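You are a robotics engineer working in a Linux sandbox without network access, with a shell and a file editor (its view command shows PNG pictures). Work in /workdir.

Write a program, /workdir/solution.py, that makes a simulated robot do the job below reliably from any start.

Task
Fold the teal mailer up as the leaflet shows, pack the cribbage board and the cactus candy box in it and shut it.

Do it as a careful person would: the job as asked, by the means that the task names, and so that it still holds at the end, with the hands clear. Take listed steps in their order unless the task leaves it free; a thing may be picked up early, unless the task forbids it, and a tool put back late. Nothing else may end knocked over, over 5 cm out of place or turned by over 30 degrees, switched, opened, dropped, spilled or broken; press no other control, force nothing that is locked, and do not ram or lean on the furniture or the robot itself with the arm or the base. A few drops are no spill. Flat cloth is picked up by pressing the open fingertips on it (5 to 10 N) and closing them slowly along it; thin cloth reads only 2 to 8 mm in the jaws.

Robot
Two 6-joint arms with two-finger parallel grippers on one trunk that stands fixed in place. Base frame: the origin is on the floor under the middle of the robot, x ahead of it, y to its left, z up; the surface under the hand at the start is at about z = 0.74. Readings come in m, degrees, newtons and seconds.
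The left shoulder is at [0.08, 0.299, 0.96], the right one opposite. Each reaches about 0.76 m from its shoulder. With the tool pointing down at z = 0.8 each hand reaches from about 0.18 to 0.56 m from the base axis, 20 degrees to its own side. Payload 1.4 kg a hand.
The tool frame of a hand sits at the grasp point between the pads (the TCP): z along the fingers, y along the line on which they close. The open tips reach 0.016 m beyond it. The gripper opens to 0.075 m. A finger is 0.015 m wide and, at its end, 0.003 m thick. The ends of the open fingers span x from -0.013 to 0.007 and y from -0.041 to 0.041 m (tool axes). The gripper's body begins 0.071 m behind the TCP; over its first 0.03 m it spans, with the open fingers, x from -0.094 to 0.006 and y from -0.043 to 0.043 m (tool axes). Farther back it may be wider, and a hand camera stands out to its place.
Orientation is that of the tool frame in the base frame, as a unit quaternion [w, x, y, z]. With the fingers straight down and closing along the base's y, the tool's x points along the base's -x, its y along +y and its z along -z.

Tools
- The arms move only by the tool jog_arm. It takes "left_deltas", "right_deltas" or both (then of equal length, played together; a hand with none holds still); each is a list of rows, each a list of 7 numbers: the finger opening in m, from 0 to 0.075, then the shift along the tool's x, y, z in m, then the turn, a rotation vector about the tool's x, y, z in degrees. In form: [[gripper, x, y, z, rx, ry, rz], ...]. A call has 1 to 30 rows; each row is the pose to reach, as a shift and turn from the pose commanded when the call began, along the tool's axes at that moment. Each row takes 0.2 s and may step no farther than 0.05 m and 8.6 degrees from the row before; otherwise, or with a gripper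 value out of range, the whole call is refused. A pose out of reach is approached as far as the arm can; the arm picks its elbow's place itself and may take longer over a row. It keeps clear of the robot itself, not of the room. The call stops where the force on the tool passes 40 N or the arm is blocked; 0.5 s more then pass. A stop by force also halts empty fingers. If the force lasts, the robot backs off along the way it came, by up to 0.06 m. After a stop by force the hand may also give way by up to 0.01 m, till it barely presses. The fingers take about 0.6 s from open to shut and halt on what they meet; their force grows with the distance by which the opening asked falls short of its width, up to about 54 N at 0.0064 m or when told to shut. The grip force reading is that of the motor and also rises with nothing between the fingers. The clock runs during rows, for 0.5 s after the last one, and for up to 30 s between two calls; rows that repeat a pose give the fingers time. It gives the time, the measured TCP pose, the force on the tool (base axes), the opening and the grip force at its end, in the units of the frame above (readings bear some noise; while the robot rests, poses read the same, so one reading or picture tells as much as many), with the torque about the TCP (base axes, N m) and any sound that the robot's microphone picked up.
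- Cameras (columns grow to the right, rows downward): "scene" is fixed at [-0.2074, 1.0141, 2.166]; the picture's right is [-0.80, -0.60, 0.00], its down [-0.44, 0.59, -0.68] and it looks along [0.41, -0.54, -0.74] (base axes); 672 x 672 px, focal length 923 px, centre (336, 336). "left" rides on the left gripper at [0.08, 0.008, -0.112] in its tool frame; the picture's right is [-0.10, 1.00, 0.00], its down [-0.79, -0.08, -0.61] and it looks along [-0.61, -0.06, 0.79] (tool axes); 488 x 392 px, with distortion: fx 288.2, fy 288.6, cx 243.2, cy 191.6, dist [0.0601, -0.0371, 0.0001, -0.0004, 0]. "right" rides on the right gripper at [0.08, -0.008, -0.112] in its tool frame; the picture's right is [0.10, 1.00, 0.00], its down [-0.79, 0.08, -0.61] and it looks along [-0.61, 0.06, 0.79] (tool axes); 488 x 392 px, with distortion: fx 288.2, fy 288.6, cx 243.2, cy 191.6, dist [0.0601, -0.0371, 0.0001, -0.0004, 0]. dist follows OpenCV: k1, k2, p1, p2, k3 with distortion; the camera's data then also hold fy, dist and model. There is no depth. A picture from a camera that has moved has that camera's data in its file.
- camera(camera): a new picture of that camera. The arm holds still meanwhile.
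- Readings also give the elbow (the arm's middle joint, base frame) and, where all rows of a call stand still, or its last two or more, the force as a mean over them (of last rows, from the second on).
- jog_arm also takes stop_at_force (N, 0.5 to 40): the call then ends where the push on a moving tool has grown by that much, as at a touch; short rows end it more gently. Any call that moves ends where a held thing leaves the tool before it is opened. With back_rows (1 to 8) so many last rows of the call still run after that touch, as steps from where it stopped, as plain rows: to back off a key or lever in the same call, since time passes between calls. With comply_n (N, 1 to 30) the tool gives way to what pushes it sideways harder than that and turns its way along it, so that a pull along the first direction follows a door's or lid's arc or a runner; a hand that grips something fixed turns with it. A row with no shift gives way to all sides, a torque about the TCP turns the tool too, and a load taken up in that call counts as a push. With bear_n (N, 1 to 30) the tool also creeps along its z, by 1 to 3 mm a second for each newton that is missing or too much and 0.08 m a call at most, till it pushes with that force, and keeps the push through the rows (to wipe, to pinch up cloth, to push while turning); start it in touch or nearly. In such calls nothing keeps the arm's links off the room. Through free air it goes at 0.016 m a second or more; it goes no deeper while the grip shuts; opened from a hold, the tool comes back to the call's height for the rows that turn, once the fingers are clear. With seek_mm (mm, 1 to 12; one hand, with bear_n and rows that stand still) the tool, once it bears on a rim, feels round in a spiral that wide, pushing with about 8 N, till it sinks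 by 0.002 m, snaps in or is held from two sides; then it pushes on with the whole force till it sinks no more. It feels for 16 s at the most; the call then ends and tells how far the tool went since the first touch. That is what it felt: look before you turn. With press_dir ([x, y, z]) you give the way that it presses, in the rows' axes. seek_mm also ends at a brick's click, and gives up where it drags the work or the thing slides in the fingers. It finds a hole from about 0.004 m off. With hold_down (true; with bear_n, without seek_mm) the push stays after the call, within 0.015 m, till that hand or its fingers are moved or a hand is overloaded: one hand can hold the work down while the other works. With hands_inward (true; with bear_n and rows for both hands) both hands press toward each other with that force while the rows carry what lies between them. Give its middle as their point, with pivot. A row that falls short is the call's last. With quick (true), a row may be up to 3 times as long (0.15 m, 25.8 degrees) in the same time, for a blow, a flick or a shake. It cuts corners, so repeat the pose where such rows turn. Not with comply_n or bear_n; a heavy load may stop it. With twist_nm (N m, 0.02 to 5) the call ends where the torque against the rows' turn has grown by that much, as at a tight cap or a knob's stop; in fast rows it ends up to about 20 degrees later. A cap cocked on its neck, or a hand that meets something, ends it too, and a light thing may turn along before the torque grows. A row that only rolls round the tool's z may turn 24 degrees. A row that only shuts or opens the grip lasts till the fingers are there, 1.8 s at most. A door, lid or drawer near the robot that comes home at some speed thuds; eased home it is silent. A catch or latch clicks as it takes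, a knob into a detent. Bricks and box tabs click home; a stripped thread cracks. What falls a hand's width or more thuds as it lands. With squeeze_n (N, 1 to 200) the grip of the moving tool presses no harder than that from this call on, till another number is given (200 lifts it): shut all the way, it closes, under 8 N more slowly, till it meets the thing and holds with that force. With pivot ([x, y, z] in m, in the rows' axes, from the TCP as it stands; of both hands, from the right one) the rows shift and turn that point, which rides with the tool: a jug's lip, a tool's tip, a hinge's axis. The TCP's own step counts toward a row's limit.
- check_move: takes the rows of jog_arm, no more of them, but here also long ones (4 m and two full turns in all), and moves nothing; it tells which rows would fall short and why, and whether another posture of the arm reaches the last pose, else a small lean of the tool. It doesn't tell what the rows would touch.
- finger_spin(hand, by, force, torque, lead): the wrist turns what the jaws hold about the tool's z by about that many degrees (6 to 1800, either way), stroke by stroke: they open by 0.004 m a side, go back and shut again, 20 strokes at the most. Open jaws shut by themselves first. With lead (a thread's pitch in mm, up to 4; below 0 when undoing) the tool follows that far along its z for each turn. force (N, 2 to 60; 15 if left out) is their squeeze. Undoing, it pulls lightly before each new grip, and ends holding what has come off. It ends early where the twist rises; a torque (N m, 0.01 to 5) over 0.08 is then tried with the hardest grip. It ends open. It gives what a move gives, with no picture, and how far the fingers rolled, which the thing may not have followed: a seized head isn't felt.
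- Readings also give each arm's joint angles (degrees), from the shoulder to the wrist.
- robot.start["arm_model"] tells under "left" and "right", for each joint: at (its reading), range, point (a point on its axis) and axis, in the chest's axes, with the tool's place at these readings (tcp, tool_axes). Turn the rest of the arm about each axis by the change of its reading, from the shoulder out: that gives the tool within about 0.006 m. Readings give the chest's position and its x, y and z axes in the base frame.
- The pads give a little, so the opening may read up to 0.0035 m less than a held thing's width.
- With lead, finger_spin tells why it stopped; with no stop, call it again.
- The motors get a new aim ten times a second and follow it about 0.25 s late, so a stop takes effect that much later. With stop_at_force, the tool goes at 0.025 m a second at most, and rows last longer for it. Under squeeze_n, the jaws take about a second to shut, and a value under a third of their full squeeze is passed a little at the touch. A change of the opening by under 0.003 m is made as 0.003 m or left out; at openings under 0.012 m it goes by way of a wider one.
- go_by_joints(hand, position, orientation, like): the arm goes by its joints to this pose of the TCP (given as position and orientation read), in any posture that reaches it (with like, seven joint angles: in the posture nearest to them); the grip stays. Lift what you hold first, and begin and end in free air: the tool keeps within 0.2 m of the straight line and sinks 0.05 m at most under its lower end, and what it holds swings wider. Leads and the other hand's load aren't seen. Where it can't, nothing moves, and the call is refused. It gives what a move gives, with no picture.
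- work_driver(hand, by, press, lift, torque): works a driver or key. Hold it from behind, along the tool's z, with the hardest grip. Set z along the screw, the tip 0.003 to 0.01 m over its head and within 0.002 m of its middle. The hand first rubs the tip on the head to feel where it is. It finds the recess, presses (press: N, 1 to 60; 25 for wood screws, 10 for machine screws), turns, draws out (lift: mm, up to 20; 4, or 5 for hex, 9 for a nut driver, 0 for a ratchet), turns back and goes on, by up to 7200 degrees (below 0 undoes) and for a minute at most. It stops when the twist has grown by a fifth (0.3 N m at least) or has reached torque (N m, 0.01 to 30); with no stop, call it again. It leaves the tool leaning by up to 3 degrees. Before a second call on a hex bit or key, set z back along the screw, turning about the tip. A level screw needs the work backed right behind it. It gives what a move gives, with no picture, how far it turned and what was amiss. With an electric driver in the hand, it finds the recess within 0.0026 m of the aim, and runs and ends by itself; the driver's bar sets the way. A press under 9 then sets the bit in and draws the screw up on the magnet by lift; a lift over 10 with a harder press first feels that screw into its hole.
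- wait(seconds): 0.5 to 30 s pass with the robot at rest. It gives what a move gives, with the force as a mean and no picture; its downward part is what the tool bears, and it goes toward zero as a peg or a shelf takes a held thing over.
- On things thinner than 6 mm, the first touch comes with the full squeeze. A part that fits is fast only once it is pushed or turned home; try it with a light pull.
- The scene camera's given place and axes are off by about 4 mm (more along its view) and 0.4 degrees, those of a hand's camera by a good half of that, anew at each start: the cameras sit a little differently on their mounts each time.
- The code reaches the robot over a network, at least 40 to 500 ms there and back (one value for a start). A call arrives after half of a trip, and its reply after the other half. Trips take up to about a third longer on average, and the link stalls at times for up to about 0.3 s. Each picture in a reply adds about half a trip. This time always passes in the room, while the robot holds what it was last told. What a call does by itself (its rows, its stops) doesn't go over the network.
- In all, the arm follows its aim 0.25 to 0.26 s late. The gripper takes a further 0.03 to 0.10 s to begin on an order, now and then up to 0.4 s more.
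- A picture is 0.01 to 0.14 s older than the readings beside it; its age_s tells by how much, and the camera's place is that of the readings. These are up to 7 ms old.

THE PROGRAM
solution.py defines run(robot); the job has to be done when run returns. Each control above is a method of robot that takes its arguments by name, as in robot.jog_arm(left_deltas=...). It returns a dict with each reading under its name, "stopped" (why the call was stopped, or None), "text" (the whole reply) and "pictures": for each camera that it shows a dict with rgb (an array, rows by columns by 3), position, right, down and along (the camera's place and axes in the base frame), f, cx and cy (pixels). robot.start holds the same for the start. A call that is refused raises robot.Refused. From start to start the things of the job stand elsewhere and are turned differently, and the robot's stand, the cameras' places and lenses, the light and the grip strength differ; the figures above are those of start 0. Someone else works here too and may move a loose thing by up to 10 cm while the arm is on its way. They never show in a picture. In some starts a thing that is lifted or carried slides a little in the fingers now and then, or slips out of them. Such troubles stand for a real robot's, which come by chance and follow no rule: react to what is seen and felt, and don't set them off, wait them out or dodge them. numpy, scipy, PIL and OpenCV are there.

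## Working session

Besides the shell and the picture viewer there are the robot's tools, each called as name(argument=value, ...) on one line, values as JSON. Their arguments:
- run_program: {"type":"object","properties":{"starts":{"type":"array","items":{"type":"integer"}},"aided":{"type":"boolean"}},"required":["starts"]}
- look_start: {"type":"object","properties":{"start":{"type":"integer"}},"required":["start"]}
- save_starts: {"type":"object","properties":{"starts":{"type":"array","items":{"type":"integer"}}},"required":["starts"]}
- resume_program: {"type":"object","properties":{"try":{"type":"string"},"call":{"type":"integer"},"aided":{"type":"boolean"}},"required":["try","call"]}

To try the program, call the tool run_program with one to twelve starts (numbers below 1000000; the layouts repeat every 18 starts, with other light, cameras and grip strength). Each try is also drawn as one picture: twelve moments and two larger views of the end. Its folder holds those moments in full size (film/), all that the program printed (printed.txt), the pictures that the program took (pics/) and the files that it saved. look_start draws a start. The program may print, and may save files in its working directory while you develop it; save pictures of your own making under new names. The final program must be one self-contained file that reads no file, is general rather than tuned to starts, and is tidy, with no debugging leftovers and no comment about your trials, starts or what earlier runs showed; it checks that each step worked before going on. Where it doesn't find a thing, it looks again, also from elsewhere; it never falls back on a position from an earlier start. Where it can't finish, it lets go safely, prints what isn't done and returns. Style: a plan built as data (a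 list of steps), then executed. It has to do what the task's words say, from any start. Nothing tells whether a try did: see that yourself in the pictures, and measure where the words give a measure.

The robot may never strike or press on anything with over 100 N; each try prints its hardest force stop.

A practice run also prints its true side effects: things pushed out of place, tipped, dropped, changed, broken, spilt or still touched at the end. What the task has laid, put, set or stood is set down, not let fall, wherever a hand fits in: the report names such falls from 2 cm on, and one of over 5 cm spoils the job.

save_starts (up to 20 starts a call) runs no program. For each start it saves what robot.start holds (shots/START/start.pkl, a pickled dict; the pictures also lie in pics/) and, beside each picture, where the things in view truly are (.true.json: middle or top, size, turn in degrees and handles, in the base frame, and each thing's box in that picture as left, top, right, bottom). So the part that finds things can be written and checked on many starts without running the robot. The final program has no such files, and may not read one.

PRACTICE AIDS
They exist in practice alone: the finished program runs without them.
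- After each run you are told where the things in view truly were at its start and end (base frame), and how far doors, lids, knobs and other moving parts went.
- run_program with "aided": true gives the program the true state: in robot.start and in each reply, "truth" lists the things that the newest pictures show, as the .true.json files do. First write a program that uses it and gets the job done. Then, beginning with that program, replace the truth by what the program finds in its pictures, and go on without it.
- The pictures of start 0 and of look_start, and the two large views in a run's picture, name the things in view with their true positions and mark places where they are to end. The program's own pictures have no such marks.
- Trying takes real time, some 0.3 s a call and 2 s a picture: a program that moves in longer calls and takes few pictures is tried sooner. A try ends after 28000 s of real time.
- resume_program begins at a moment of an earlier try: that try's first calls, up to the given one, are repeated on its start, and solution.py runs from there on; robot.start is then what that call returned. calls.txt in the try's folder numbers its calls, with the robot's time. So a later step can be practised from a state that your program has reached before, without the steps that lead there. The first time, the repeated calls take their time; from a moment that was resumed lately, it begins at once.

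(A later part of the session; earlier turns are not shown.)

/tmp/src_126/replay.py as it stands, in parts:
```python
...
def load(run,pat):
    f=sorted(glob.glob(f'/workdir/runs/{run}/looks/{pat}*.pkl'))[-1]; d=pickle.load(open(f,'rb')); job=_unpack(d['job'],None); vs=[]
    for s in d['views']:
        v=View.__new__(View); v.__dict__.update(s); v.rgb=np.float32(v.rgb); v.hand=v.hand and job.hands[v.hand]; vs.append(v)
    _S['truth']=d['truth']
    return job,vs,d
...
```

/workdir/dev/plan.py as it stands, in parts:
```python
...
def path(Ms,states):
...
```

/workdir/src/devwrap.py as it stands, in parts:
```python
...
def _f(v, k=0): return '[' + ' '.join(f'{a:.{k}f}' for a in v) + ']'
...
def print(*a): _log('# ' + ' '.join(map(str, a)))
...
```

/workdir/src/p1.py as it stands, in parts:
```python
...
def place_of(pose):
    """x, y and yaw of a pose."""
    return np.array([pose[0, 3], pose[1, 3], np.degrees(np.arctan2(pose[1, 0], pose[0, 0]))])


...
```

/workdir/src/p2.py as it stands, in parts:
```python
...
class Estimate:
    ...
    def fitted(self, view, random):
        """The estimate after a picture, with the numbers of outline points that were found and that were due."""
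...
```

```bash
cd /workdir && ./sm 132; cat src/devwrap.py; cat src/replay.py; cat /tmp/e5.py; cat src/ed.py
```

```text
132_start59 t=1516 real=1147 cpu=133 fmai0 pcba17 +39 sbip61 +84 +105 lfw124 sbip159 lfw180 +215 +237 +259 rfw281 mfwsu303 rbw328 mbwsu369 fRbe394 fRfe431 rRsw457 b515 <click537> pRt546 fLbe569 fLfe618 rLsw644 <click693> pLt702 pcb739 +770 fLw801 fRw836 btf885 sl925 E965
132_start62 t=1030 real=910 cpu=134 fmai0 pcba17 +39 sbip61 +84 lfw103 +138 +165 +187 +209 rfw231 mfwsu253 rbw278 mbwsu319 fRbe344 fRfe381 rRsw407 {LEAFLET [4 2 0] between 280 and 421} b465 pRt490 <click499> fLbe515 {LEAFLET [7 0 -1] between 421 and 529} fLfe564 rLsw590 <click633> pLt646 pcb683 [!699 the cribbage board is not in the hand] +714 +745 fLw776 fRw811 btf860 sl900 E940
132_start64 t=1171 real=969 cpu=146 fmai0 pcba17 +39 sbip61 b86 +86 b107 +107 lfw126 +161 +183 +207 rfw229 [!239 a move was stopped: stopped in row 2 (left hand): the force on the too] +254 mfwsu282 rbw307 mbwsu348 fRbe373 fRfe410 rRsw436 pRt517 <click526> fLbe542 fLfe591 rLsw617 pLt673 <click696> pcb712 +743 fLw774 fRw809 btf858 sl898 E938
132_start100 t=1204 real=1021 cpu=153 fmai0 pcba17 +39 sbip61 b86 +86 +107 lfw126 +161 +188 +210 +232 rfw254 mfwsu276 rbw301 mbwsu342 fRbe367 fRfe404 rRsw430 b488 [!499 the arm would meet the robot's body] wRtiis502 b512 [!514 the mailer is not where it was] +533 <click558> pRt569 fLbe592 fLfe641 rLsw667 pLt725 <click748> pcb764 +795 fLw826 fRw861 btf910 sl950 E992
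132_start103 t=825 real=689 cpu=238 fmai0 pcba17 +36 [!64 a move was stopped: stopped in row 2 (left hand): the force on the too] [r!73 the cribbage board is not in the hand] +88 sbip110 b119 +135 b140 +156 b161 b177 lfw177 b182 b187 b192 b194 sbip218 lfw239 b244 b249 b254 b256 b280 b280 b280 [!280 the mailer does not look as it should] +295 b298 b303 b308 b310 b334 b334 b334 [!334 the mailer does not look as it should] sbip349 lfw370 b375 b380 b385 b387 b411 +411 b414 b416 b440 sbip440 lfw461 b466 b471 b476 b478 b502 b502 b502 [!502 the mailer does not look as it should] +517 b520 b525 b530 b532 b556 b556 b556 [!556 the mailer does not look as it should] sbip571 lfw592 b597 b602 b607 b609 b633 b633 b633 [!633 the mailer does not look as it should] +648 b651 b656 b661 b663 b687 b687 b687 [!687 the mailer does not look as it should] sbip702 lfw723 b728 b733 b738 b740 b764 b764 b764 [!764 the mailer does not look as it should]
132_start104 t=1084 real=1042 cpu=254 fmai0 b3 b17 pcba17 [!26 the left hand cannot reach] +32 [!35 the left hand cannot reach] [r!44 the cribbage board is not in the hand] +55 [!60 the left hand cannot reach] +75 +91 +113 sbip135 +158 lfw177 +212 +239 +261 +285 rfw307 mfwsu329 rbw354 mbwsu395 fRbe420 fRfe457 rRsw483 b541 pRt582 rRsw600 b622 b657 b657 b657 [!657 the mailer does not look as it should] +676 b707 b742 b742 b742 [!742 the mailer does not look as it should] +761 b792 b827 b827 b827 [!827 the mailer does not look as it should] +846 b910 b910 b910 [!910 the mailer does not look as it should] +929 [!949 the arm would meet the robot's body]


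# ======================================================================================== DEV WRAPPER (never in the final)
import os as _os, pickle as _pk, sys as _sys, glob as _glob, time as _time, traceback as _tb, copy as _copy
np.set_printoptions(precision=1, suppress=True, linewidth=220)
DEV = dict(stop=None, verbose=True, views=True, hook=None)
_S = dict(truth={}, n=0, shown={}, log=None, M=None, nview=0)
_TN = {'front': 'front wall', 'back': 'back wall', 'lid': 'lid', 'flap': 'tuck flap'}
for _s in ('left ', 'right '):
    _TN.update({_s + a: _s + b for a, b in (('front ear', 'front ear'), ('back ear', 'back ear'), ('outer', 'outer wall'),
                                            ('top', 'wall top'), ('inner', 'inner wall'), ('wing', 'lid wing'))})
_SH = {c: ''.join(w[0] for w in c.split()) if ' ' in c else c[:2] for c in CREASES}
def _f(v, k=0): return '[' + ' '.join(f'{a:.{k}f}' for a in v) + ']'
def _log(t):
    _S['log'].write(t + '\n'); _S['log'].flush()
def _ta(): return {c: _S['truth']['teal mailer ' + n]['now'] for c, n in _TN.items() if 'teal mailer ' + n in _S['truth']}
def _tp(n):
    t = _S['truth'].get(n)
    return None if t is None else np.r_[1000 * np.array(t['centre'][:2]), t['yaw']]
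def _state(job):
    t = _tp('teal mailer'); o = 'box' + _f(place_of(job.box))
    if t is not None:
        d = place_of(job.box) - t; d[2] = wrap(2 * d[2]) / 2; o += ' err' + _f(d)
    ta = _ta()
    return o + ' ' + ' '.join(f"{_SH[c]}={a:.0f}" + (f"({ta[c]:.0f})" if c in ta and abs(ta[c] - a) > 2.5 else '') for c, a in job.angles.items() if abs(a) > 2 or abs(ta.get(c, 0)) > 2)
def _caller():
    f = _sys._getframe(2)
    while f.f_code.co_name in ('go', 'play', 'send', 'call', '_send', '_call', 'follow', 'travel', 'look', '_look', 'run', '<genexpr>', '<listcomp>', 'view', '_view', '_inspect', 'inspect', '<lambda>'): f = f.f_back
    return f'{f.f_code.co_name}:{f.f_lineno}'
_call0, _send0, _view0, _take0, _insp0, _item0, _best0, _fit0 = Job.call, Job.send, Job.view, Job.take_in, Job.inspect, Job.find_item, Job.best_place, Job.fit
def _call(job, tool, **k):
    _S['n'] += 1; t0 = _time.time()
    r = _call0(job, tool, **k)
    if tool == 'check_move':
        _S['tc'] = _S.get('tc', 0) + _time.time() - t0
        if 'every row is in reach' not in r['text']: _log('    CHECK ' + r['text'][:300])
        if not _S.get('ck1'): _S['ck1'] = 1; _log('    CHECK1 ' + str({a: str(b)[:80] for a, b in r.items()})[:600])
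        return r
    was = _tp('mailer leaflet')
    for t in r.get('truth', []): _S['truth'][t['name']] = t
    if any(t['name'] == 'mailer leaflet' for t in r.get('truth', [])):
        if was is not None and abs(_tp('mailer leaflet') - was).max() > 1: _log(f"    LEAFLET {_f(_tp('mailer leaflet') - was)} between {_S.get('lf')} and {_S['n']}")
        _S['lf'] = _S['n']
    ex = {a: b for a, b in r.items() if not a.startswith(('left_', 'right_', 'chest')) and a not in ('text', 'time', 'truth', 'pictures') and b and 'joints allow' not in a and 'stops so far' not in a}
    if ex: _log(f"    ! {str(ex)[:260]}")
    return r
def _send(job, *plans):
    rec = {}
    for hand, rows, learn in plans:
        q = hand.joints(); qs = []
        for pose, _ in [(hand.sent, 0)] + rows: q = hand.arm.solve(pose, q)[0]; qs.append(q)
        rec[hand] = dict(side=hand.side, n=_S['n'], cmd=np.array(qs), q0=hand.joints(), target=hand.target, heading=hand.heading, sag=hand.sag, snag=hand.snag, learn=learn, force=hand.force, grip=bool(hand.grip), load=bool(hand.load), who=_caller())
    try:
        _send0(job, *plans)
        with open('moves.pkl', 'ab') as f:
            for hand, r in rec.items(): _pk.dump(dict(r, q=hand.joints(), n1=_S['n'], F=job.reading[hand.name + '_wrist_force'], T=job.reading[hand.name + '_torque']), f)
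    finally:
        o = f"  {_S['n']} {_caller()}"
        for hand, _, _ in plans:
            p = hand.point(hand.contact); e = p - apply(hand.goal(), hand.contact)
            o += f" |{hand.name[0]}{_f(p)} e{_f(e)} F{_f(job.box[:3, :3].T @ job.reading[hand.name + '_wrist_force'])}"
            if rec[hand]['load']: o += f" top{max(p[2, 3] for p, _ in [r for h, rs, _ in plans if h is hand for r in rs]) - TABLE:.0f}"
            if hand.opening > 1 or hand.gap: o += f" g{hand.opening:.1f}/{job.reading[hand.name + '_finger_force']:.0f}"
            if hand.joint_margin(hand.joints()) < 3: o += ' Q' + _f(np.degrees(hand.joints()))
        t = _tp('teal mailer')
        if t is not None:
            t = np.r_[t, _S['truth']['teal mailer']['tilt']]
            if _S['M'] is None or (abs(t - _S['M']) > 2.5).any(): o += ' M' + _f(t); _S['M'] = t
        ch = {c: a for c, a in _ta().items() if abs(a - _S['shown'].get(c, 0)) > 2.5}; _S['shown'].update(ch)
        _log(o + ' ' + ' '.join(f'{_SH[c]}={a:.0f}' for c, a in ch.items()))
def _view(job, hand=None, reply=None):
    v = _view0(job, hand, reply); v.n = _S['n']; return v
def _dump(job, kind, views, **k):
    if not DEV['views']: return
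    _S['nview'] += 1; vs = []
    for v in views:
        v = _copy.copy(v); v.rgb = np.uint8(v.rgb); v.hand = v.hand and v.hand.side; vs.append(v.__dict__)
    _os.makedirs('looks', exist_ok=True)
    with open(f"looks/{_S['n']:03d}_{kind}.pkl", 'wb') as f: _pk.dump(dict(job=_pack(job), views=vs, truth=dict(_S['truth']), **k), f)
def _fit(job, views, est):
    r = _fit0(job, views, est); _S['fit'] = r[1:]; _S.setdefault('fits', []).append(r); return r
def _take(job, *views):
    before = [h.point() for h in job.hands.values()]
    if len(views) == 1: _dump(job, 'look', views)
    ok = _take0(job, *views)
    d = ' '.join(h.name[0] + _f(h.point() - b) for h, b in zip(job.hands.values(), before) if any(v.hand is h for v in views))
    _log(f"  {_S['n']} LOOK {''.join(v.hand.name[0] if v.hand else 's' for v in views)} {'' if ok else 'BAD '}{_S['fit'][0]:.0f}/{_S['fit'][1]:.0f} {d} {_state(job)}")
    return ok
def _inspect(job, hands, *outs):
    _S['fits'] = []; seen = []
    def v(job, hand=None, reply=None):
        seen.append(_view(job, hand, reply))
        if len(seen) == len(hands): _dump(job, 'inspect', seen, outcomes=outs)
        return seen[-1]
    Job.view = v
    try: _insp0(job, hands, *outs)
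    finally:
        Job.view = _view
        _log('    inspect ' + ' | '.join(' '.join(f'{_SH[c]}{b[0]:.0f}>{r[0].angles[c]:.0f}' for c, b in o.items()) + f' {r[1]:.0f}/{r[2]:.0f}' for o, r in zip(outs, _S['fits'])))
def _item(job, item, views, floor=TABLE, near=False):
    _dump(job, 'item' + item.name[1], views[-12:], name=item.name, floor=floor, near=near)
    ok = _item0(job, item, views, floor, near); t = _tp('cribbage board' if 'board' in item.name else 'cactus candy box')
    o = f"  {_S['n']} ITEM {item.name[:5]} {len(views)}v " + (_f(item.place) + (f' h{item.floor - TABLE:.0f}' if near else '') if ok else 'NOT FOUND')
    if t is not None:
        d = (item.place if ok else 0) - t; d[2] = wrap(2 * d[2]) / 2; o += ' err' + _f(d)
    _log(o); return ok
def _best(job, usual, stages, supports=()):
    p = _best0(job, usual, stages, supports)
    if _caller().split(':')[0] != 'pinch_place': _log(f'    place {_f(p)} usual {usual} strain {job.strain(lying(*p), stages):.2f}')
    return p
Job.call, Job.send, Job.view, Job.take_in, Job.inspect, Job.find_item, Job.best_place, Job.fit = _call, _send, _view, _take, _inspect, _item, _best, _fit
_release0 = release
def release(job, stages, *a):
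    if not (job.left.grip or job.right.grip): _log(f'    free strain {job.strain(job.box, stages):.2f}')
    _release0(job, stages, *a)
def _pack(job):
    h = {s: {k: (tuple(v) if k == 'grip' and v else (v[0].name, v[1]) if k == 'load' and v else v) for k, v in hand.__dict__.items() if k not in ('job', 'arm')} for s, hand in job.hands.items()}
    return _copy.deepcopy(dict(hands=h, arms={s: hand.arm.__dict__ for s, hand in job.hands.items()}, est=job.estimate.__dict__, room=job.room.__dict__, done=job.done, n=_S['n'], truth=_S['truth'],
                items={n: {k: v for k, v in i.__dict__.items() if k != 'colour'} for n, i in job.items.items()},
                reading={k: v for k, v in job.reading.items() if k not in ('pictures', 'arm_model', 'truth')}))
def _unpack(d, robot):
    class R: start = _pk.load(open('/workdir/shots/0/start.pkl', 'rb'))
    job = Job(R); job.robot = robot; job.reading = d['reading']; job.done = d['done']
    job.estimate.__dict__.update(d['est']); job.room.__dict__.update(d['room'])
    for n, i in d['items'].items(): job.items[n].__dict__.update(i)
    for s, h in d['hands'].items():
        hand = job.hands[s]; hand.__dict__.update(h); hand.arm.__dict__.update(d['arms'][s])
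        if hand.grip: hand.grip = Grip(*hand.grip)
        if hand.load: hand.load = job.items[hand.load[0]], hand.load[1]
    _S['n'] = d['n']; _S['truth'] = d['truth']
    return job
def _key(r): return np.r_[r['time'], r['left_joint angles'], r['right_joint angles']]
class _Stop(BaseException): pass
def ckpt(job, name):
    _os.makedirs('/workdir/ck2', exist_ok=True)
    with open(f"/workdir/ck2/{job.reading['time']:08.1f}_{_os.getpid()}_{int(_time.time())}.pkl", 'wb') as f: _pk.dump(_pack(job), f)
    _log(f"== {name} | call {_S['n']} t={job.reading['time']:.0f} real={_time.time() - _S['t0']:.0f} cpu={_time.process_time():.0f} chk={_S.get('tc', 0):.0f} | {_state(job)}")
def _wrap(step):
    def action(job):
        ckpt(job, step.name)
        if DEV['stop'] and DEV['stop'] in step.name: raise _Stop
        try: step.action(job)
        except Trouble as t:
            _log(f'  TROUBLE {t}')
            _S['troubles'] = _S.get('troubles', 0) + 1
            if _S['troubles'] >= DEV.get('halt', 99): raise _Stop
            raise
    return step._replace(action=action)
PLAN = [_wrap(s) for s in PLAN]
_print = print
def print(*a): _log('# ' + ' '.join(map(str, a)))
def run(robot):
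    _S['log'] = open('log.txt', 'w'); _S['t0'] = _time.time()
    if robot.start['time'] > 1:
        t = robot.start['time']; fs = [f for f in _glob.glob('/workdir/ck2/*.pkl') if abs(float(_os.path.basename(f).split('_')[0]) - t) < 3]
        ds = [_pk.load(open(f, 'rb')) for f in sorted(fs, key=_os.path.getmtime)]
        d = min(ds, key=lambda d: abs(_key(d['reading']) - _key(robot.start)).sum())
        _log(f"resumed at {d['n']} mismatch {abs(_key(d['reading']) - _key(robot.start)).sum():.1f}"); job = _unpack(d, robot)
    else:
        job = Job(robot)
        for t in robot.start.get('truth', []): _S['truth'][t['name']] = t
    try:
        if DEV['hook']: DEV['hook'](job); ckpt(job, 'hook done')
        else:
            left = work(job); attempt(clear_hands, job); ckpt(job, 'END')
            _print('not done: ' + left[0].name if left else 'DONE')
    except _Stop: _print('stopped')
    except Exception: _log(_tb.format_exc()); _print(_tb.format_exc()[-600:])
    _print(_state(job))
import os,sys,glob,pickle
os.environ['OMP_NUM_THREADS']='1'
exec(compile(''.join(open(f'/workdir/src/p{k}.py').read() for k in(1,2,3,4,5)),'/workdir/solution.py','exec'))
_src=open('/workdir/src/devwrap.py').read()
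exec(_src.replace('Job.call, Job.send, Job.view, Job.take_in, Job.inspect, Job.find_item, Job.best_place, Job.fit = _call','_ = _call').replace('_print = print\ndef print','def _p'))
def load(run,pat):
    f=sorted(glob.glob(f'/workdir/runs/{run}/looks/{pat}*.pkl'))[-1]; d=pickle.load(open(f,'rb')); job=_unpack(d['job'],None); vs=[]
    for s in d['views']:
        v=View.__new__(View); v.__dict__.update(s); v.rgb=np.float32(v.rgb); v.hand=v.hand and job.hands[v.hand]; vs.append(v)
    _S['truth']=d['truth']
    return job,vs,d
def draw(view,est=None,mask=None,scale=1):
    im=np.clip(255*(view.rgb/255)**.8,0,255).astype(np.uint8); im[view.hidden]=im[view.hidden]//2+(40,0,0)
    if mask is not None: im[mask]=(0,255,0)
    im=cv2.resize(im,None,fx=scale,fy=scale,interpolation=cv2.INTER_CUBIC)
    if est is not None:
        for p in est.outline(view)[0]: cv2.circle(im,tuple(np.round((p+.5)*scale-.5).astype(int).tolist()),1 if scale>1 else 0,(255,255,0),-1)
    return im
def show(ims,cols=3,h=None):
    h=h or min(i.shape[0] for i in ims); ims=[cv2.resize(i,(i.shape[1]*h//i.shape[0],h),interpolation=cv2.INTER_AREA) for i in ims]
    rows=[np.hstack(ims[k:k+cols]) for k in range(0,len(ims),cols)]; w=max(r.shape[1] for r in rows)
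    cv2.imwrite('/workdir/pics/m.png',np.vstack([np.pad(r,((0,0),(0,w-r.shape[1]),(0,0))) for r in rows])[...,::-1])
exec(open('/workdir/src/replay.py').read())
np.set_printoptions(precision=1,suppress=True,linewidth=200)
ims=[]
job,vs,d=load('132_start103','017_itemr')
for v in vs:
    if v.hand is job.left: ims.append(draw(v,job.estimate)); print(job.estimate.fitted(v,job.random)[1:], v.mount[:3,3])
print(job.left.mount_errors, job.right.mount_errors)
for s in(-1,1):
    e=job.estimate.state[Estimate.ARMS[s]]; print(np.degrees(e[:6]),e[6:9],np.degrees(e[9:12]),e[12:15],np.degrees(e[15:18]))
for n in('119_look','182_look','187_look'):
    job,vs,d=load('132_start103',n); ims.append(draw(vs[0],job.estimate))
show(ims,3,330)
def sub(f,a,b,n=1):
    f='/workdir/src/'+f+'.py'; s=open(f).read(); assert s.count(a)>=1,(f,a); assert n==0 or s.count(a)==n,(f,a,s.count(a)); open(f,'w').write(s.replace(a,b))
```

```bash
cd /workdir && cat > /tmp/s1.py <<'EOF'
exec(open('/workdir/src/replay.py').read())
np.set_printoptions(precision=1,suppress=True,linewidth=200)
seen={}
for f in sorted(glob.glob('/workdir/runs/1[0-3]*/looks/0[012]*_itemr.pkl')):
    run=f.split('/')[3]; st=int(run.split('start')[1]); n=os.path.basename(f)[:3]
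    if int(n) in(17,24): seen.setdefault(st,(run,n))
for st,(run,n) in sorted(seen.items(),key=lambda a:a[0]%18):
    job,vs,d=load(run,n+'_itemr')
    o=[]
    for v in vs:
        r=job.estimate.fitted(v,job.random)[1:]
        o.append(f"{v.hand.name[0] if v.hand else 's'}{r[0]}/{r[1]}")
    print(st%18,run,n,_f(place_of(job.box)),' '.join(o))
EOF
python3 /tmp/s1.py
```

```text
0 115_start18 017 [439 177 -80] s381/384 l211/214 r23/27 s401/409
0 123_start36 017 [439 174 -80] s275/280 l100/103 r73/80 l310/319 r102/131 s220/225 l217/221 r0/6 s269/273
0 125_start54 017 [438 172 -79] s367/368 l334/354 r59/63 l282/307 r90/123 s379/380 l210/219 r0/11 s423/424
1 115_start19 017 [398 5 -119] s306/312 l137/139 r140/143 s316/323
1 116_start37 017 [399 4 -119] s232/244 l132/134 r215/230 l98/105 r132/186 s314/325 l139/140 r141/144 s234/252
1 125_start55 017 [399 -7 -119] s364/366 l116/117 r219/235 l141/178 r183/231 s436/436 l128/133 r147/150 s436/436
2 115_start20 017 [258 152 -120] s263/263 l55/57 r0/0 s321/321
2 125_start56 017 [260 153 -120] s244/245 l170/170 r214/232 l293/318 r133/176 s298/301 l59/60 r0/0 s327/328
3 115_start21 017 [345 195 -153] s154/166 l142/143 r0/0 s151/160
3 125_start57 017 [344 189 -153] s156/183 l301/306 r37/37 l326/334 r103/140 s177/203 l129/130 r21/21 s179/201
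4 110_start4 017 [318 149 -119] s203/216 l133/134 r23/23 s199/207
4 116_start22 017 [318 139 -118] s338/399 l276/282 r231/250 l248/267 r141/202 s314/373 l130/130 r25/25 s329/386
4 125_start58 017 [314 150 -118] s150/167 l268/282 r22/22 l251/269 r89/106 s136/153 l112/113 r18/18 s188/198
5 115_start23 017 [487 184 169] s166/181 l164/180 r70/75 s188/205
5 123_start41 017 [485 177 169] s300/320 l345/379 r297/328 l265/331 r135/154 s201/202 l158/176 r70/81 s215/233
5 125_start59 017 [486 179 169] s336/350 l320/351 r305/325 l307/340 r138/139 s232/239 l168/178 r70/80 s235/238
6 110_start6 017 [418 170 -108] s351/415 l163/164 r64/65 s357/423
6 116_start24 017 [418 168 -107] s326/334 l61/62 r296/307 l340/348 r108/120 s163/165 l159/160 r63/64 s197/201
6 125_start60 017 [419 161 -108] s231/236 l145/147 r42/46 l312/329 r105/120 s198/205 l161/162 r64/65 s235/241
7 110_start7 017 [398 96 -64] s414/414 l163/163 r59/63 s432/432
7 116_start25 017 [392 102 -64] s426/429 l147/149 r35/37 l320/343 r120/144 s254/256 l163/164 r48/51 s319/323
7 125_start61 017 [398 102 -64] s122/124 l134/139 r318/327 l271/323 r121/147 s249/250 l163/163 r37/38 s207/208
8 110_start8 017 [295 76 -88] s118/125 l80/82 r0/6 s111/122
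8 116_start26 017 [292 74 -88] s248/259 l162/169 r256/263 l267/277 r110/135 s201/210 l88/88 r17/18 s218/222
8 125_start62 017 [290 75 -88] s106/108 l0/6 r208/214 l275/281 r135/158 s122/133 l80/81 r18/18 s143/148
9 110_start9 017 [454 -49 -70] s205/208 l161/165 r184/191 s185/188
9 115_start27 017 [453 -51 -70] s215/216 l164/167 r204/211 s125/128
9 116_start45 017 [450 -53 -70] s386/410 l71/75 r306/306 l160/161 r201/242 s371/396 l155/159 r191/198 s365/389
9 125_start63 017 [465 -58 -70] s265/282 l70/72 r98/100 l149/154 r172/209 s161/167 l162/166 r198/202 s214/222
10 110_start10 017 [466 36 47] s228/260 l144/148 r79/82 s251/294
10 116_start28 017 [474 34 47] s337/423 l127/129 r311/314 l211/254 r106/142 s242/322 l147/147 r89/92 s254/320
10 125_start64 017 [469 36 47] s226/237 l385/388 r229/231 l210/234 r103/129 s72/91 l147/148 r85/90 s153/167
10 127_start100 017 [470 37 47] s305/341 l134/134 r231/234 l237/271 r106/137 s263/267 l146/150 r82/87 s287/317
11 111_start11 017 [412 20 -99] s279/292 l161/163 r150/152 s312/325
11 115_start29 017 [411 23 -99] s300/311 l133/137 r148/150 s253/261
11 123_start47 017 [415 20 -99] s256/346 l156/163 r348/355 l147/184 r138/195 s262/352 l160/163 r148/150 s261/352
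11 125_start65 017 [411 10 -99] s267/269 l117/123 r332/337 l137/178 r141/216 s428/431 l143/146 r144/146 s428/431
12 111_start12 017 [396 119 -82] s189/196 l158/158 r63/68 s217/223
12 115_start30 017 [390 122 -82] s278/294 l158/158 r51/55 s326/341
13 111_start13 017 [421 -66 -61] s285/325 l112/113 r161/183 s236/266
13 116_start31 017 [420 -80 -61] s213/238 l46/47 r304/313 l95/104 r189/248 s270/275 l105/106 r160/180 s259/263
13 127_start103 017 [428 -75 -61] s406/407 l17/32 r72/74 l16/144 r187/203 s170/194 l16/103 r162/180 s209/226
14 111_start14 017 [419 42 -109] s155/171 l168/172 r119/130 s108/121
14 123_start32 017 [419 44 -110] s425/427 l185/191 r129/145 l154/192 r102/133 s273/280 l173/175 r124/134 s360/367
14 127_start104 017 [421 32 -110] s172/179 l187/189 r147/153 l185/230 r149/171 s186/194 l149/151 r157/168 s190/194
15 111_start15 017 [363 -17 -109] s292/303 l102/107 r127/128 s261/270
15 123_start33 017 [366 -18 -109] s321/325 l145/152 r361/369 l138/148 r134/198 s217/221 l107/112 r130/131 s266/273
16 111_start16 017 [268 17 -101] s240/248 l49/51 r58/61 s245/253
16 123_start34 017 [277 17 -101] s370/400 l244/265 r276/296 l289/299 r248/273 s277/306 l54/55 r62/65 s269/299
17 111_start17 017 [259 73 -85] s210/224 l66/68 r0/0 s253/267
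17 123_start35 017 [246 72 -84] s293/307 l112/114 r233/236 l283/288 r187/209 s218/231 l65/65 r0/0 s236/250
```

```bash
cd /workdir && W=170 ./lg 132_start104 0 135; diff <(cat /tmp/src_126/p3.py) src/p3.py | head -120
```

```text
== find the mailer and the items | call 0 t=0 real=0 cpu=1 chk=0 | box[0 0 0] err[-421 -43 -71] 
3 LOOK slr BAD 207/461 l[0 0 0] r[0 0 0] box[499 -19 50] err[78 -62 -21] 
  CHECK1 {'stopped': 'None', 'text': 'every row is in reach', 'every row is in reach': '', 'truth': "[{'name': 'teal mailer', 'centre': [0.421, 0.043, 0.741], 'size': [0.
5 look_around |l[329 309 188] e[-1 -1 -2] F[0 0 0] g75.0/0 M[421 43 -109 0] 
7 look_around |r[329 -309 190] e[-1 1 0] F[1 -1 0] g75.0/0 
12 look_around |l[429 310 189] e[-1 0 -1] F[-1 -1 -1] g75.0/0 
14 look_around |r[429 -311 188] e[-1 -1 -2] F[-1 0 0] g75.0/0 
17 LOOK lrslrs BAD 0/278 l[0 0 0] r[0 0 0] box[0 0 0] err[-421 -43 -71] 
17 LOOK lrslrs 1025/1107 l[11 -36 7] r[-11 44 -4] box[421 31 -110] err[0 -12 -1] 
17 ITEM cribb 9v [651 294 101] err[3 -12 1]
17 ITEM candy 9v [540 -266 -54] err[-2 -14 1]
== put the cribbage board aside | call 17 t=19 real=27 cpu=12 chk=2 | box[421 31 -110] err[0 -12 -1] 
19 approach |l[-315 108 94] e[-1 -1 1] F[1 -2 -1] g75.0/0 
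20 ITEM cribb 1v [657 297 100] h0 err[9 -9 0]
22 pick_up |l[-329 133 48] e[-2 6 13] F[-1 0 1] g75.0/0 
24 pick_up |l[-326 127 10] e[3 -5 0] F[-1 0 5] g75.0/0 Q[-3 82 23 65 94 93] 
26 pick_up |l[-329 135 17] e[0 3 7] F[0 0 2] g42.8/55 
TROUBLE the left hand cannot reach
#   the left hand cannot reach
28 clear_hands |l[-330 137 20] e[-1 2 3] F[0 0 0] top6 g42.1/56 Q[-3 82 22 64 94 93] 
#   the left hand cannot reach
30 clear_hands |l[-329 135 18] e[1 -2 -2] F[1 -2 2] top-4 g42.1/55 Q[-3 83 20 65 94 93] 
#   the left hand cannot reach
32 clear_hands |l[-330 138 19] e[-1 3 1] F[0 2 5] top-7 g42.1/55 Q[-3 83 20 65 94 93] 
#   the left hand cannot reach
== put the cribbage board aside | call 32 t=41 real=39 cpu=15 chk=5 | box[421 31 -110] err[0 -12 -1] 
34 approach |l[-319 115 99] e[0 1 6] F[1 -2 0] top79 g75.0/0 
35 ITEM cribb 1v [707 298 100] h28 err[58 -8 0]
TROUBLE the left hand cannot reach
#   the left hand cannot reach
37 clear_hands |l[-318 115 96] e[1 0 -3] F[-1 0 0] top81 g75.0/0 
39 check_held |l[-318 115 96] e[2 0 -3] F[0 -1 0] g51.0/0 
41 check_held |l[-309 99 154] e[1 0 -14] F[-1 1 -1] g51.0/0 
44 ITEM cribb 3v [656 292 100] err[7 -14 0]
#   the cribbage board is not in the hand
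46 clear_hands |l[-310 100 158] e[-1 1 5] F[0 -1 0] g51.0/0 
48 clear_hands |r[333 126 185] e[0 2 0] F[0 0 0] g75.0/0 
50 rest |l[-217 -217 190] e[0 1 0] F[0 1 1] g51.0/0 
52 rest |r[365 -8 191] e[0 0 0] F[-1 1 0] g75.0/0 
55 LOOK lrs 431/444 l[-1 1 0] r[0 1 0] box[422 31 -110] err[1 -12 -1] 
  inspect  431/444 |  431/444 |  431/444 |  431/444
== put the cribbage board aside | call 55 t=59 real=54 cpu=21 chk=7 | box[422 31 -110] err[1 -12 -1] 
57 approach |l[-317 115 97] e[-3 1 4] F[0 0 1] g75.0/0 
58 ITEM cribb 1v [658 294 100] h0 err[9 -12 0]
60 pick_up |l[-325 128 36] e[-1 0 1] F[0 2 1] g75.0/0 Q[-3 79 23 67 95 93] 
TROUBLE the left hand cannot reach
#   the left hand cannot reach
62 clear_hands |l[-326 130 34] e[-2 2 -1] F[-1 2 0] g75.0/0 
64 clear_hands |l[-325 126 30] e[0 -2 -6] F[0 0 -1] g75.0/0 
66 clear_hands |l[-315 110 89] e[2 -4 -15] F[0 1 -1] g75.0/0 
68 clear_hands |r[367 -8 190] e[0 0 0] F[0 1 0] g75.0/0 
70 rest |l[-218 -213 190] e[0 6 -1] F[-1 1 0] g75.0/0 
72 rest |r[367 -10 190] e[1 -1 0] F[-1 0 0] g75.0/0 
75 LOOK lrs 419/432 l[0 0 0] r[0 1 0] box[422 31 -110] err[1 -12 -1] 
  inspect  419/432 |  419/432 |  419/432 |  419/432
== put the cribbage board aside | call 75 t=81 real=68 cpu=26 chk=9 | box[422 31 -110] err[1 -12 -1] 
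77 approach |l[-335 74 95] e[-2 -2 2] F[0 -1 1] g75.0/0 
78 ITEM cribb 1v [655 292 100] h0 err[6 -14 0]
80 pull_in |l[-343 110 36] e[2 -3 2] F[1 -3 1] 
82 pull_in |l[-342 110 19] e[3 -3 0] F[1 -3 9] 
84 pull_in |l[-353 -45 15] e[0 -9 -3] F[1 2 6] 
86 pull_in |l[-353 -43 17] e[0 -6 -2] F[0 0 3] 
88 pull_in |l[-354 -42 82] e[0 1 4] F[0 -1 -2] 
91 ITEM cribb 3v [516 353 101] err[6 -11 0]
== put the cribbage board aside | call 91 t=100 real=79 cpu=28 chk=10 | box[422 31 -110] err[1 -12 -1] 
93 approach |l[-334 -22 90] e[0 -2 2] F[0 -3 0] g75.0/0 
94 ITEM cribb 1v [513 353 100] h0 err[3 -11 -1]
96 pick_up |l[-333 -21 28] e[1 2 0] F[0 1 0] g75.0/0 
98 pick_up |l[-332 -24 4] e[1 -1 0] F[0 -1 2] g74.9/0 
100 pick_up |l[-333 -23 3] e[1 0 0] F[0 0 3] g41.3/51 
102 pick_up |l[-332 -24 34] e[1 -1 -4] F[0 0 -1] top42 g41.3/51 
104 put_aside |l[-335 -188 38] e[0 -1 -1] F[0 0 -1] top42 g41.3/51 
106 set_down |l[-335 -187 15] e[0 0 0] F[1 0 0] top22 g41.3/51 
108 set_down |l[-335 -186 2] e[0 0 0] F[-1 0 2] top6 g41.3/51 
110 set_down |l[-334 -186 2] e[2 1 1] F[1 -1 3] top-3 g51.2/0 
112 set_down |l[-335 -185 88] e[1 1 -1] F[0 0 -1] g51.3/0 
113 ITEM cribb 1v [356 410 181] err[5 -8 0]
== put the candy box aside | call 113 t=120 real=91 cpu=30 chk=12 | box[422 31 -110] err[1 -12 -1] 
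115 approach |r[239 212 88] e[-1 1 0] F[1 -2 -1] g75.0/0 
116 ITEM candy 1v [539 -259 -55] h0 err[-3 -7 0]
118 pick_up |r[234 209 29] e[0 0 1] F[0 0 -1] g75.0/0 
120 pick_up |r[234 208 4] e[0 -1 0] F[1 0 1] g75.0/0 
122 pick_up |r[234 208 2] e[0 -1 -1] F[0 0 2] g54.3/51 
124 pick_up |r[235 206 32] e[1 -2 -7] F[0 -1 0] top49 g54.3/51 
126 put_aside |r[438 88 38] e[2 -2 -1] F[-1 1 -1] top49 g54.3/50 
128 set_down |r[438 91 14] e[1 0 -1] F[-1 -1 -1] top23 g54.3/51 
130 set_down |r[437 91 5] e[1 0 3] F[0 0 4] top8 g54.3/51 
132 set_down |r[437 88 2] e[1 -2 0] F[0 -1 0] top-1 g64.3/0 
134 set_down |r[437 93 90] e[0 2 2] F[1 1 1] g64.3/0 
135 ITEM candy 1v [362 -411 0] err[-3 -15 -1]
== slide the blank into place | call 135 t=140 real=103 cpu=32 chk=14 | box[422 31 -110] err[1 -12 -1] 
62c62
<         mask = np.zeros_like(maybe)
---
>         mask, largest = np.zeros_like(maybe), self.size * (1 + 45 / (camera[2, 3] - TABLE)) ** 2 + 40
67c67
<             if 12 < width < self.size[1] + 45 and length < self.size[0] + 50 and sure[patch > 0].mean() > .15:
---
>             if 12 < width < largest[1] and length < largest[0] and sure[patch > 0].mean() > .15:
148,151c148,153
<     def clearance(self, balls):
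<         shelf = norm(np.maximum(np.maximum(SHELF.min(0) - balls[:, :3], balls[:, :3] - SHELF.max(0)), 0), axis=1)
<         shoulders = norm([balls[:, 0] - 80, abs(balls[:, 1]) - 300, np.maximum(abs(balls[:, 2] - 940) - 30, 0)], axis=0)
<         return (np.min([shelf - self.berth, shoulders - 45, self.stand_distance(balls[:, :3])], 0) - balls[:, 3]).min()
---
>     def clearance(self, true, read):
>         """The least distance of an arm's balls from the stand and from the robot's body."""
>         points, radii = np.r_[true, read][:, :3], np.r_[true, read][:, 3]
>         shelf = norm(points - np.clip(points, SHELF.min(0), SHELF.max(0)), axis=1) - self.berth
>         shoulders = norm(abs(points) - np.clip(points, (80, 300, 910), (80, 300, 970)), axis=1) - 45
>         return min((np.minimum(shelf, shoulders) - radii).min(), (self.stand_distance(true[:, :3]) - true[:, 3]).min())
163,164c165,167
< def ball_clearance(a, b):
<     return (cdist(a[:, :3], b[:, :3]) - a[:, 3:] - b[:, 3]).min()
---
> def ball_clearance(one, other):
>     """The least distance between two arms, as they are or as they are read."""
>     return min((cdist(a[:, :3], b[:, :3]) - a[:, 3:] - b[:, 3]).min() for a, b in zip(one, other))
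233c236
<         return np.degrees(min((q - self.arm.low).min(), (self.arm.high - q).min(), q[2] - rad(20)))
---
>         return np.degrees(np.min([q - self.arm.low, self.arm.high - q]))
236,238c239,241
<         """The hand and the arm below the elbow."""
<         cloud = apply(self.at(q), hand_cloud(self.side, 15 * round(gap / 15)))
<         return np.r_[np.insert(cloud, 3, 2, 1), self.arm.links(q)[self.UPPER_ARM:]]
---
>         """The hand and the arm below the elbow: where they truly are, and where the robot takes them to be."""
>         cloud, links = hand_cloud(self.side, 15 * round(gap / 15)), self.arm.links(q)[self.UPPER_ARM:]
>         return [np.r_[np.insert(apply(pose, cloud), 3, 2, 1), links] for pose in (self.at(q), self.arm.forward(q))]
293c296,297
<             return min(card_clearance(balls, box, angles), job.room.clearance(balls), ball_clearance(balls, others))
---
>             return np.array([card_clearance(balls[0], box, angles), job.room.clearance(*balls),
>                              ball_clearance(balls, others)])
301,302c305,306
<             wanted = [min(30, *(room + 1.2 * np.degrees(abs(q - near).max()) for near, room in ends)) for q in way]
<             return len(way), sum(max(0, want - clearance(q)) ** 2 for q, want in zip(way, wanted)) / 10
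---
>             wanted = np.min([[room + 1.2 * np.degrees(abs(q - near).max()) for q in way] for near, room in ends], 0)
>             return len(way), (np.maximum(np.minimum(wanted, 30) - [clearance(q) for q in way], 0) ** 2).sum() / 10
413c417
<             self.room.berth += 6
---
>             self.room.berth = min(self.room.berth + 5, 15)
506c510
<         near = place_of(self.box) + self.random.normal(0, (50, 50, 15), (150, 3))
---
>         near = np.r_[place_of(self.box), TABLE] + self.random.normal(0, (50, 50, 15, 0), (150, 4))
510c514,515
<             self.estimate.move_box(20, 5, matcher.best(self.random, seeds, (35, 35, 10), 120 if anywhere else 40))
---
>             place = matcher.best(self.random, seeds, np.diag([35, 35, 10, 0]), 120 if anywhere else 40)
>             self.estimate.move_box(20, 5, place)
516,517c521,525
<     def find_item(self, item, views, floor=TABLE):
<         """Searches the pictures for an item; tells whether it was found."""
---
>     def find_item(self, item, views, floor=TABLE, near=False):
>         """Searches the pictures for an item; tells whether it was found.
> 
>         From `near`, its size in the picture gives its height too, which makes up for the error of a stretched arm.
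>         """
522,523c530,535
<         matcher = Matcher(*zip(*sights), item.top, item.shape, floor)
<         place = matcher.best(self.random, matcher.seeds(self.random, 250), (15, 15, 12), 50)
---
>         matcher = Matcher(*zip(*sights), item.top, item.shape, 1 if near else 2)
>         place = matcher.best(self.random, matcher.seeds(self.random, 250, floor), np.diag([15, 15, 12, 0]), 50)
>         if near:
>             ray = np.insert(lying(*place)[:3, 3] - sights[0][1][:3, 3], 2, 0)
>             free = matcher.best(self.random, [place], np.r_[np.diag([5, 5, 3, 0]), [ray / 8]], 60)
>             place = free if abs(free[3] - floor) > 11 else place
529c541
<         item.place, item.floor = place, floor
---
>         item.place, item.floor = place[:3], place[3]
572c584
<                 margins += [(joints - miss) / 7, self.room.clearance(bodies[-1]) / 18]
---
>                 margins += [(joints - miss) / 7, self.room.clearance(*bodies[-1]) / 18]
579c591
<         scale, solved, shape = np.array([50, 50, 15]), {}, np.concatenate(mailer_shape(self.angles))
---
>         scale, solved, edges = np.array([50, 50, 15]), {}, mailer_edges(self.angles)
584c596
<             margins.append(self.room.stand_distance(apply(box, shape)).min() / 20)
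---
>             margins.append((self.room.stand_distance(apply(box, edges)).min() - 15) / 25)
```

```bash
cd /workdir && diff /tmp/src_126/p2.py src/p2.py; diff /tmp/src_126/p1.py src/p1.py; grep -n "def take_hold" -A18 /tmp/src_126/p4.py; grep -n "def approach" -A12 /tmp/src_126/p4.py
```

```text
149c149
<     def __init__(self, views, cameras, masks, shape, flanks=(), height=TABLE, scale=2):
---
>     def __init__(self, views, cameras, masks, shape, flanks=(), scale=2):
151c151
<         self.shape, self.flanks, self.height, self.scale = shape, flanks, height, scale
---
>         self.shape, self.flanks, self.scale = shape, flanks, scale
156c156
<         """The score, and the number of pixels in sight, of the shape at x, y, yaw."""
---
>         """The score, and the number of pixels in sight, of the shape at x, y, yaw and height."""
159c159
<             pose = inv(camera) @ lying(*place, self.height)
---
>             pose = inv(camera) @ lying(*place)
165c165
<     def seeds(self, random, count):
---
>     def seeds(self, random, count, height=TABLE):
168c168
<             view.on_plane(camera, np.argwhere(mask & view.table & ~view.hidden)[:, ::-1], self.height + 10)
---
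>             view.on_plane(camera, np.argwhere(mask & view.table & ~view.hidden)[:, ::-1], height + 10)
170c170,172
<         return np.c_[random.choice(points[:, :2], count), random.uniform(-180, 180, count)] if len(points) else []
---
>         if not len(points):
>             return []
>         return np.c_[random.choice(points[:, :2], count), random.uniform(-180, 180, count), [height] * count]
172,173c174,175
<     def best(self, random, places, spread, brood, rounds=9):
<         """The best place near any of `places`, by ever finer random search from the best of each heading."""
---
>     def best(self, random, places, steps, brood, rounds=9):
>         """The best place near any of `places`, by ever shorter random `steps` from the best of each heading."""
178c180
<             trials = random.choice(parents, brood) + random.normal(0, spread, (brood, 3)) * .7 ** k
---
>             trials = random.choice(parents, brood) + random.normal(0, .7 ** k, (brood, len(steps))) @ steps
198c200
<         self.fixed = ()
---
>         self.fixed = self.unsure = ()
202,204c204
<         other = Estimate()
<         other.state, other.cov, other.fixed = self.state.copy(), self.cov.copy(), self.fixed
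<         return other
---
>         return deepcopy(self)
215,218d214
<     def doubt(self, crease):
<         index = self.ANGLES.start + CREASES.index(crease)
<         return np.degrees(np.sqrt(self.cov[index, index]))
< 
219a216,217
>         """Sets a crease's angle. With a wide doubt, the crease counts as unsure till the step ends."""
>         self.unsure += (crease,) * (doubt > 20)
11a12
> from copy import deepcopy
203a205,211
> def mailer_edges(angles):
>     """Points along the panels' edges, in the mailer's frame."""
>     rows = OUTLINE[::3]
>     return np.concatenate([apply(panel_frame(angles, name), np.insert(rows[rows[:, 0] == k, 1:3], 2, 0, 1))
>                            for k, name in enumerate(PANELS)])
> 
> 
213a222
>     STRAIGHTEST_ELBOW = rad(20)
219a229
>         self.low[2] = self.STRAIGHTEST_ELBOW
311:def take_hold(hand, grip):
312-    job = hand.job
313-
314-    def angle():
315-        return np.clip(job.angles[grip.crease] + 6 * (grip.crease == 'back'), 58, 90)
316-
317-    hand.contact = np.zeros(3)
318-    hand.travel(drawn_back(grip.at(angle()), 65), 30)
319-    hand.look(needed=True)
320-    hand.go(drawn_back(grip.at(angle()), 50))
321-    hand.go(grip.at(angle()), speed=18)
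322-    hand.go(gap=0, hold=3)
323-    hand.grip, hand.bend = grip, angle()
324-    hand.contact = apply(inv(grip.at(90)), (np.clip(grip.x, -40, 40), grip.at(90)[1, 3], 0))
325-    if not 1 < hand.opening < 4.5:
326-        raise Trouble(f'the {hand.name} hand has missed the {grip.crease} wall')
327-
328-
329-def bent(hand, angle):
76:def approach(job, item, choose):
77-    """Brings a hand near the pose that `choose` gives in the item's frame and makes sure that the item is there."""
78-    for _ in range(4):
79-        hand, pose, before = job.hands[item.side], choose(), item.pose
80-        hand.travel(drawn_back(pose, 85), 75, before)
81-        if not job.find_item(item, [job.view(hand)], item.floor):
82-            seek(job, item)
83-        elif (apart(before, item.pose) < (25, 15)).all():
84-            return hand, pose
85-    raise Trouble(f'the {item.name} is not where it seemed to be')
86-
87-
88-def check_held(hand, item):
```

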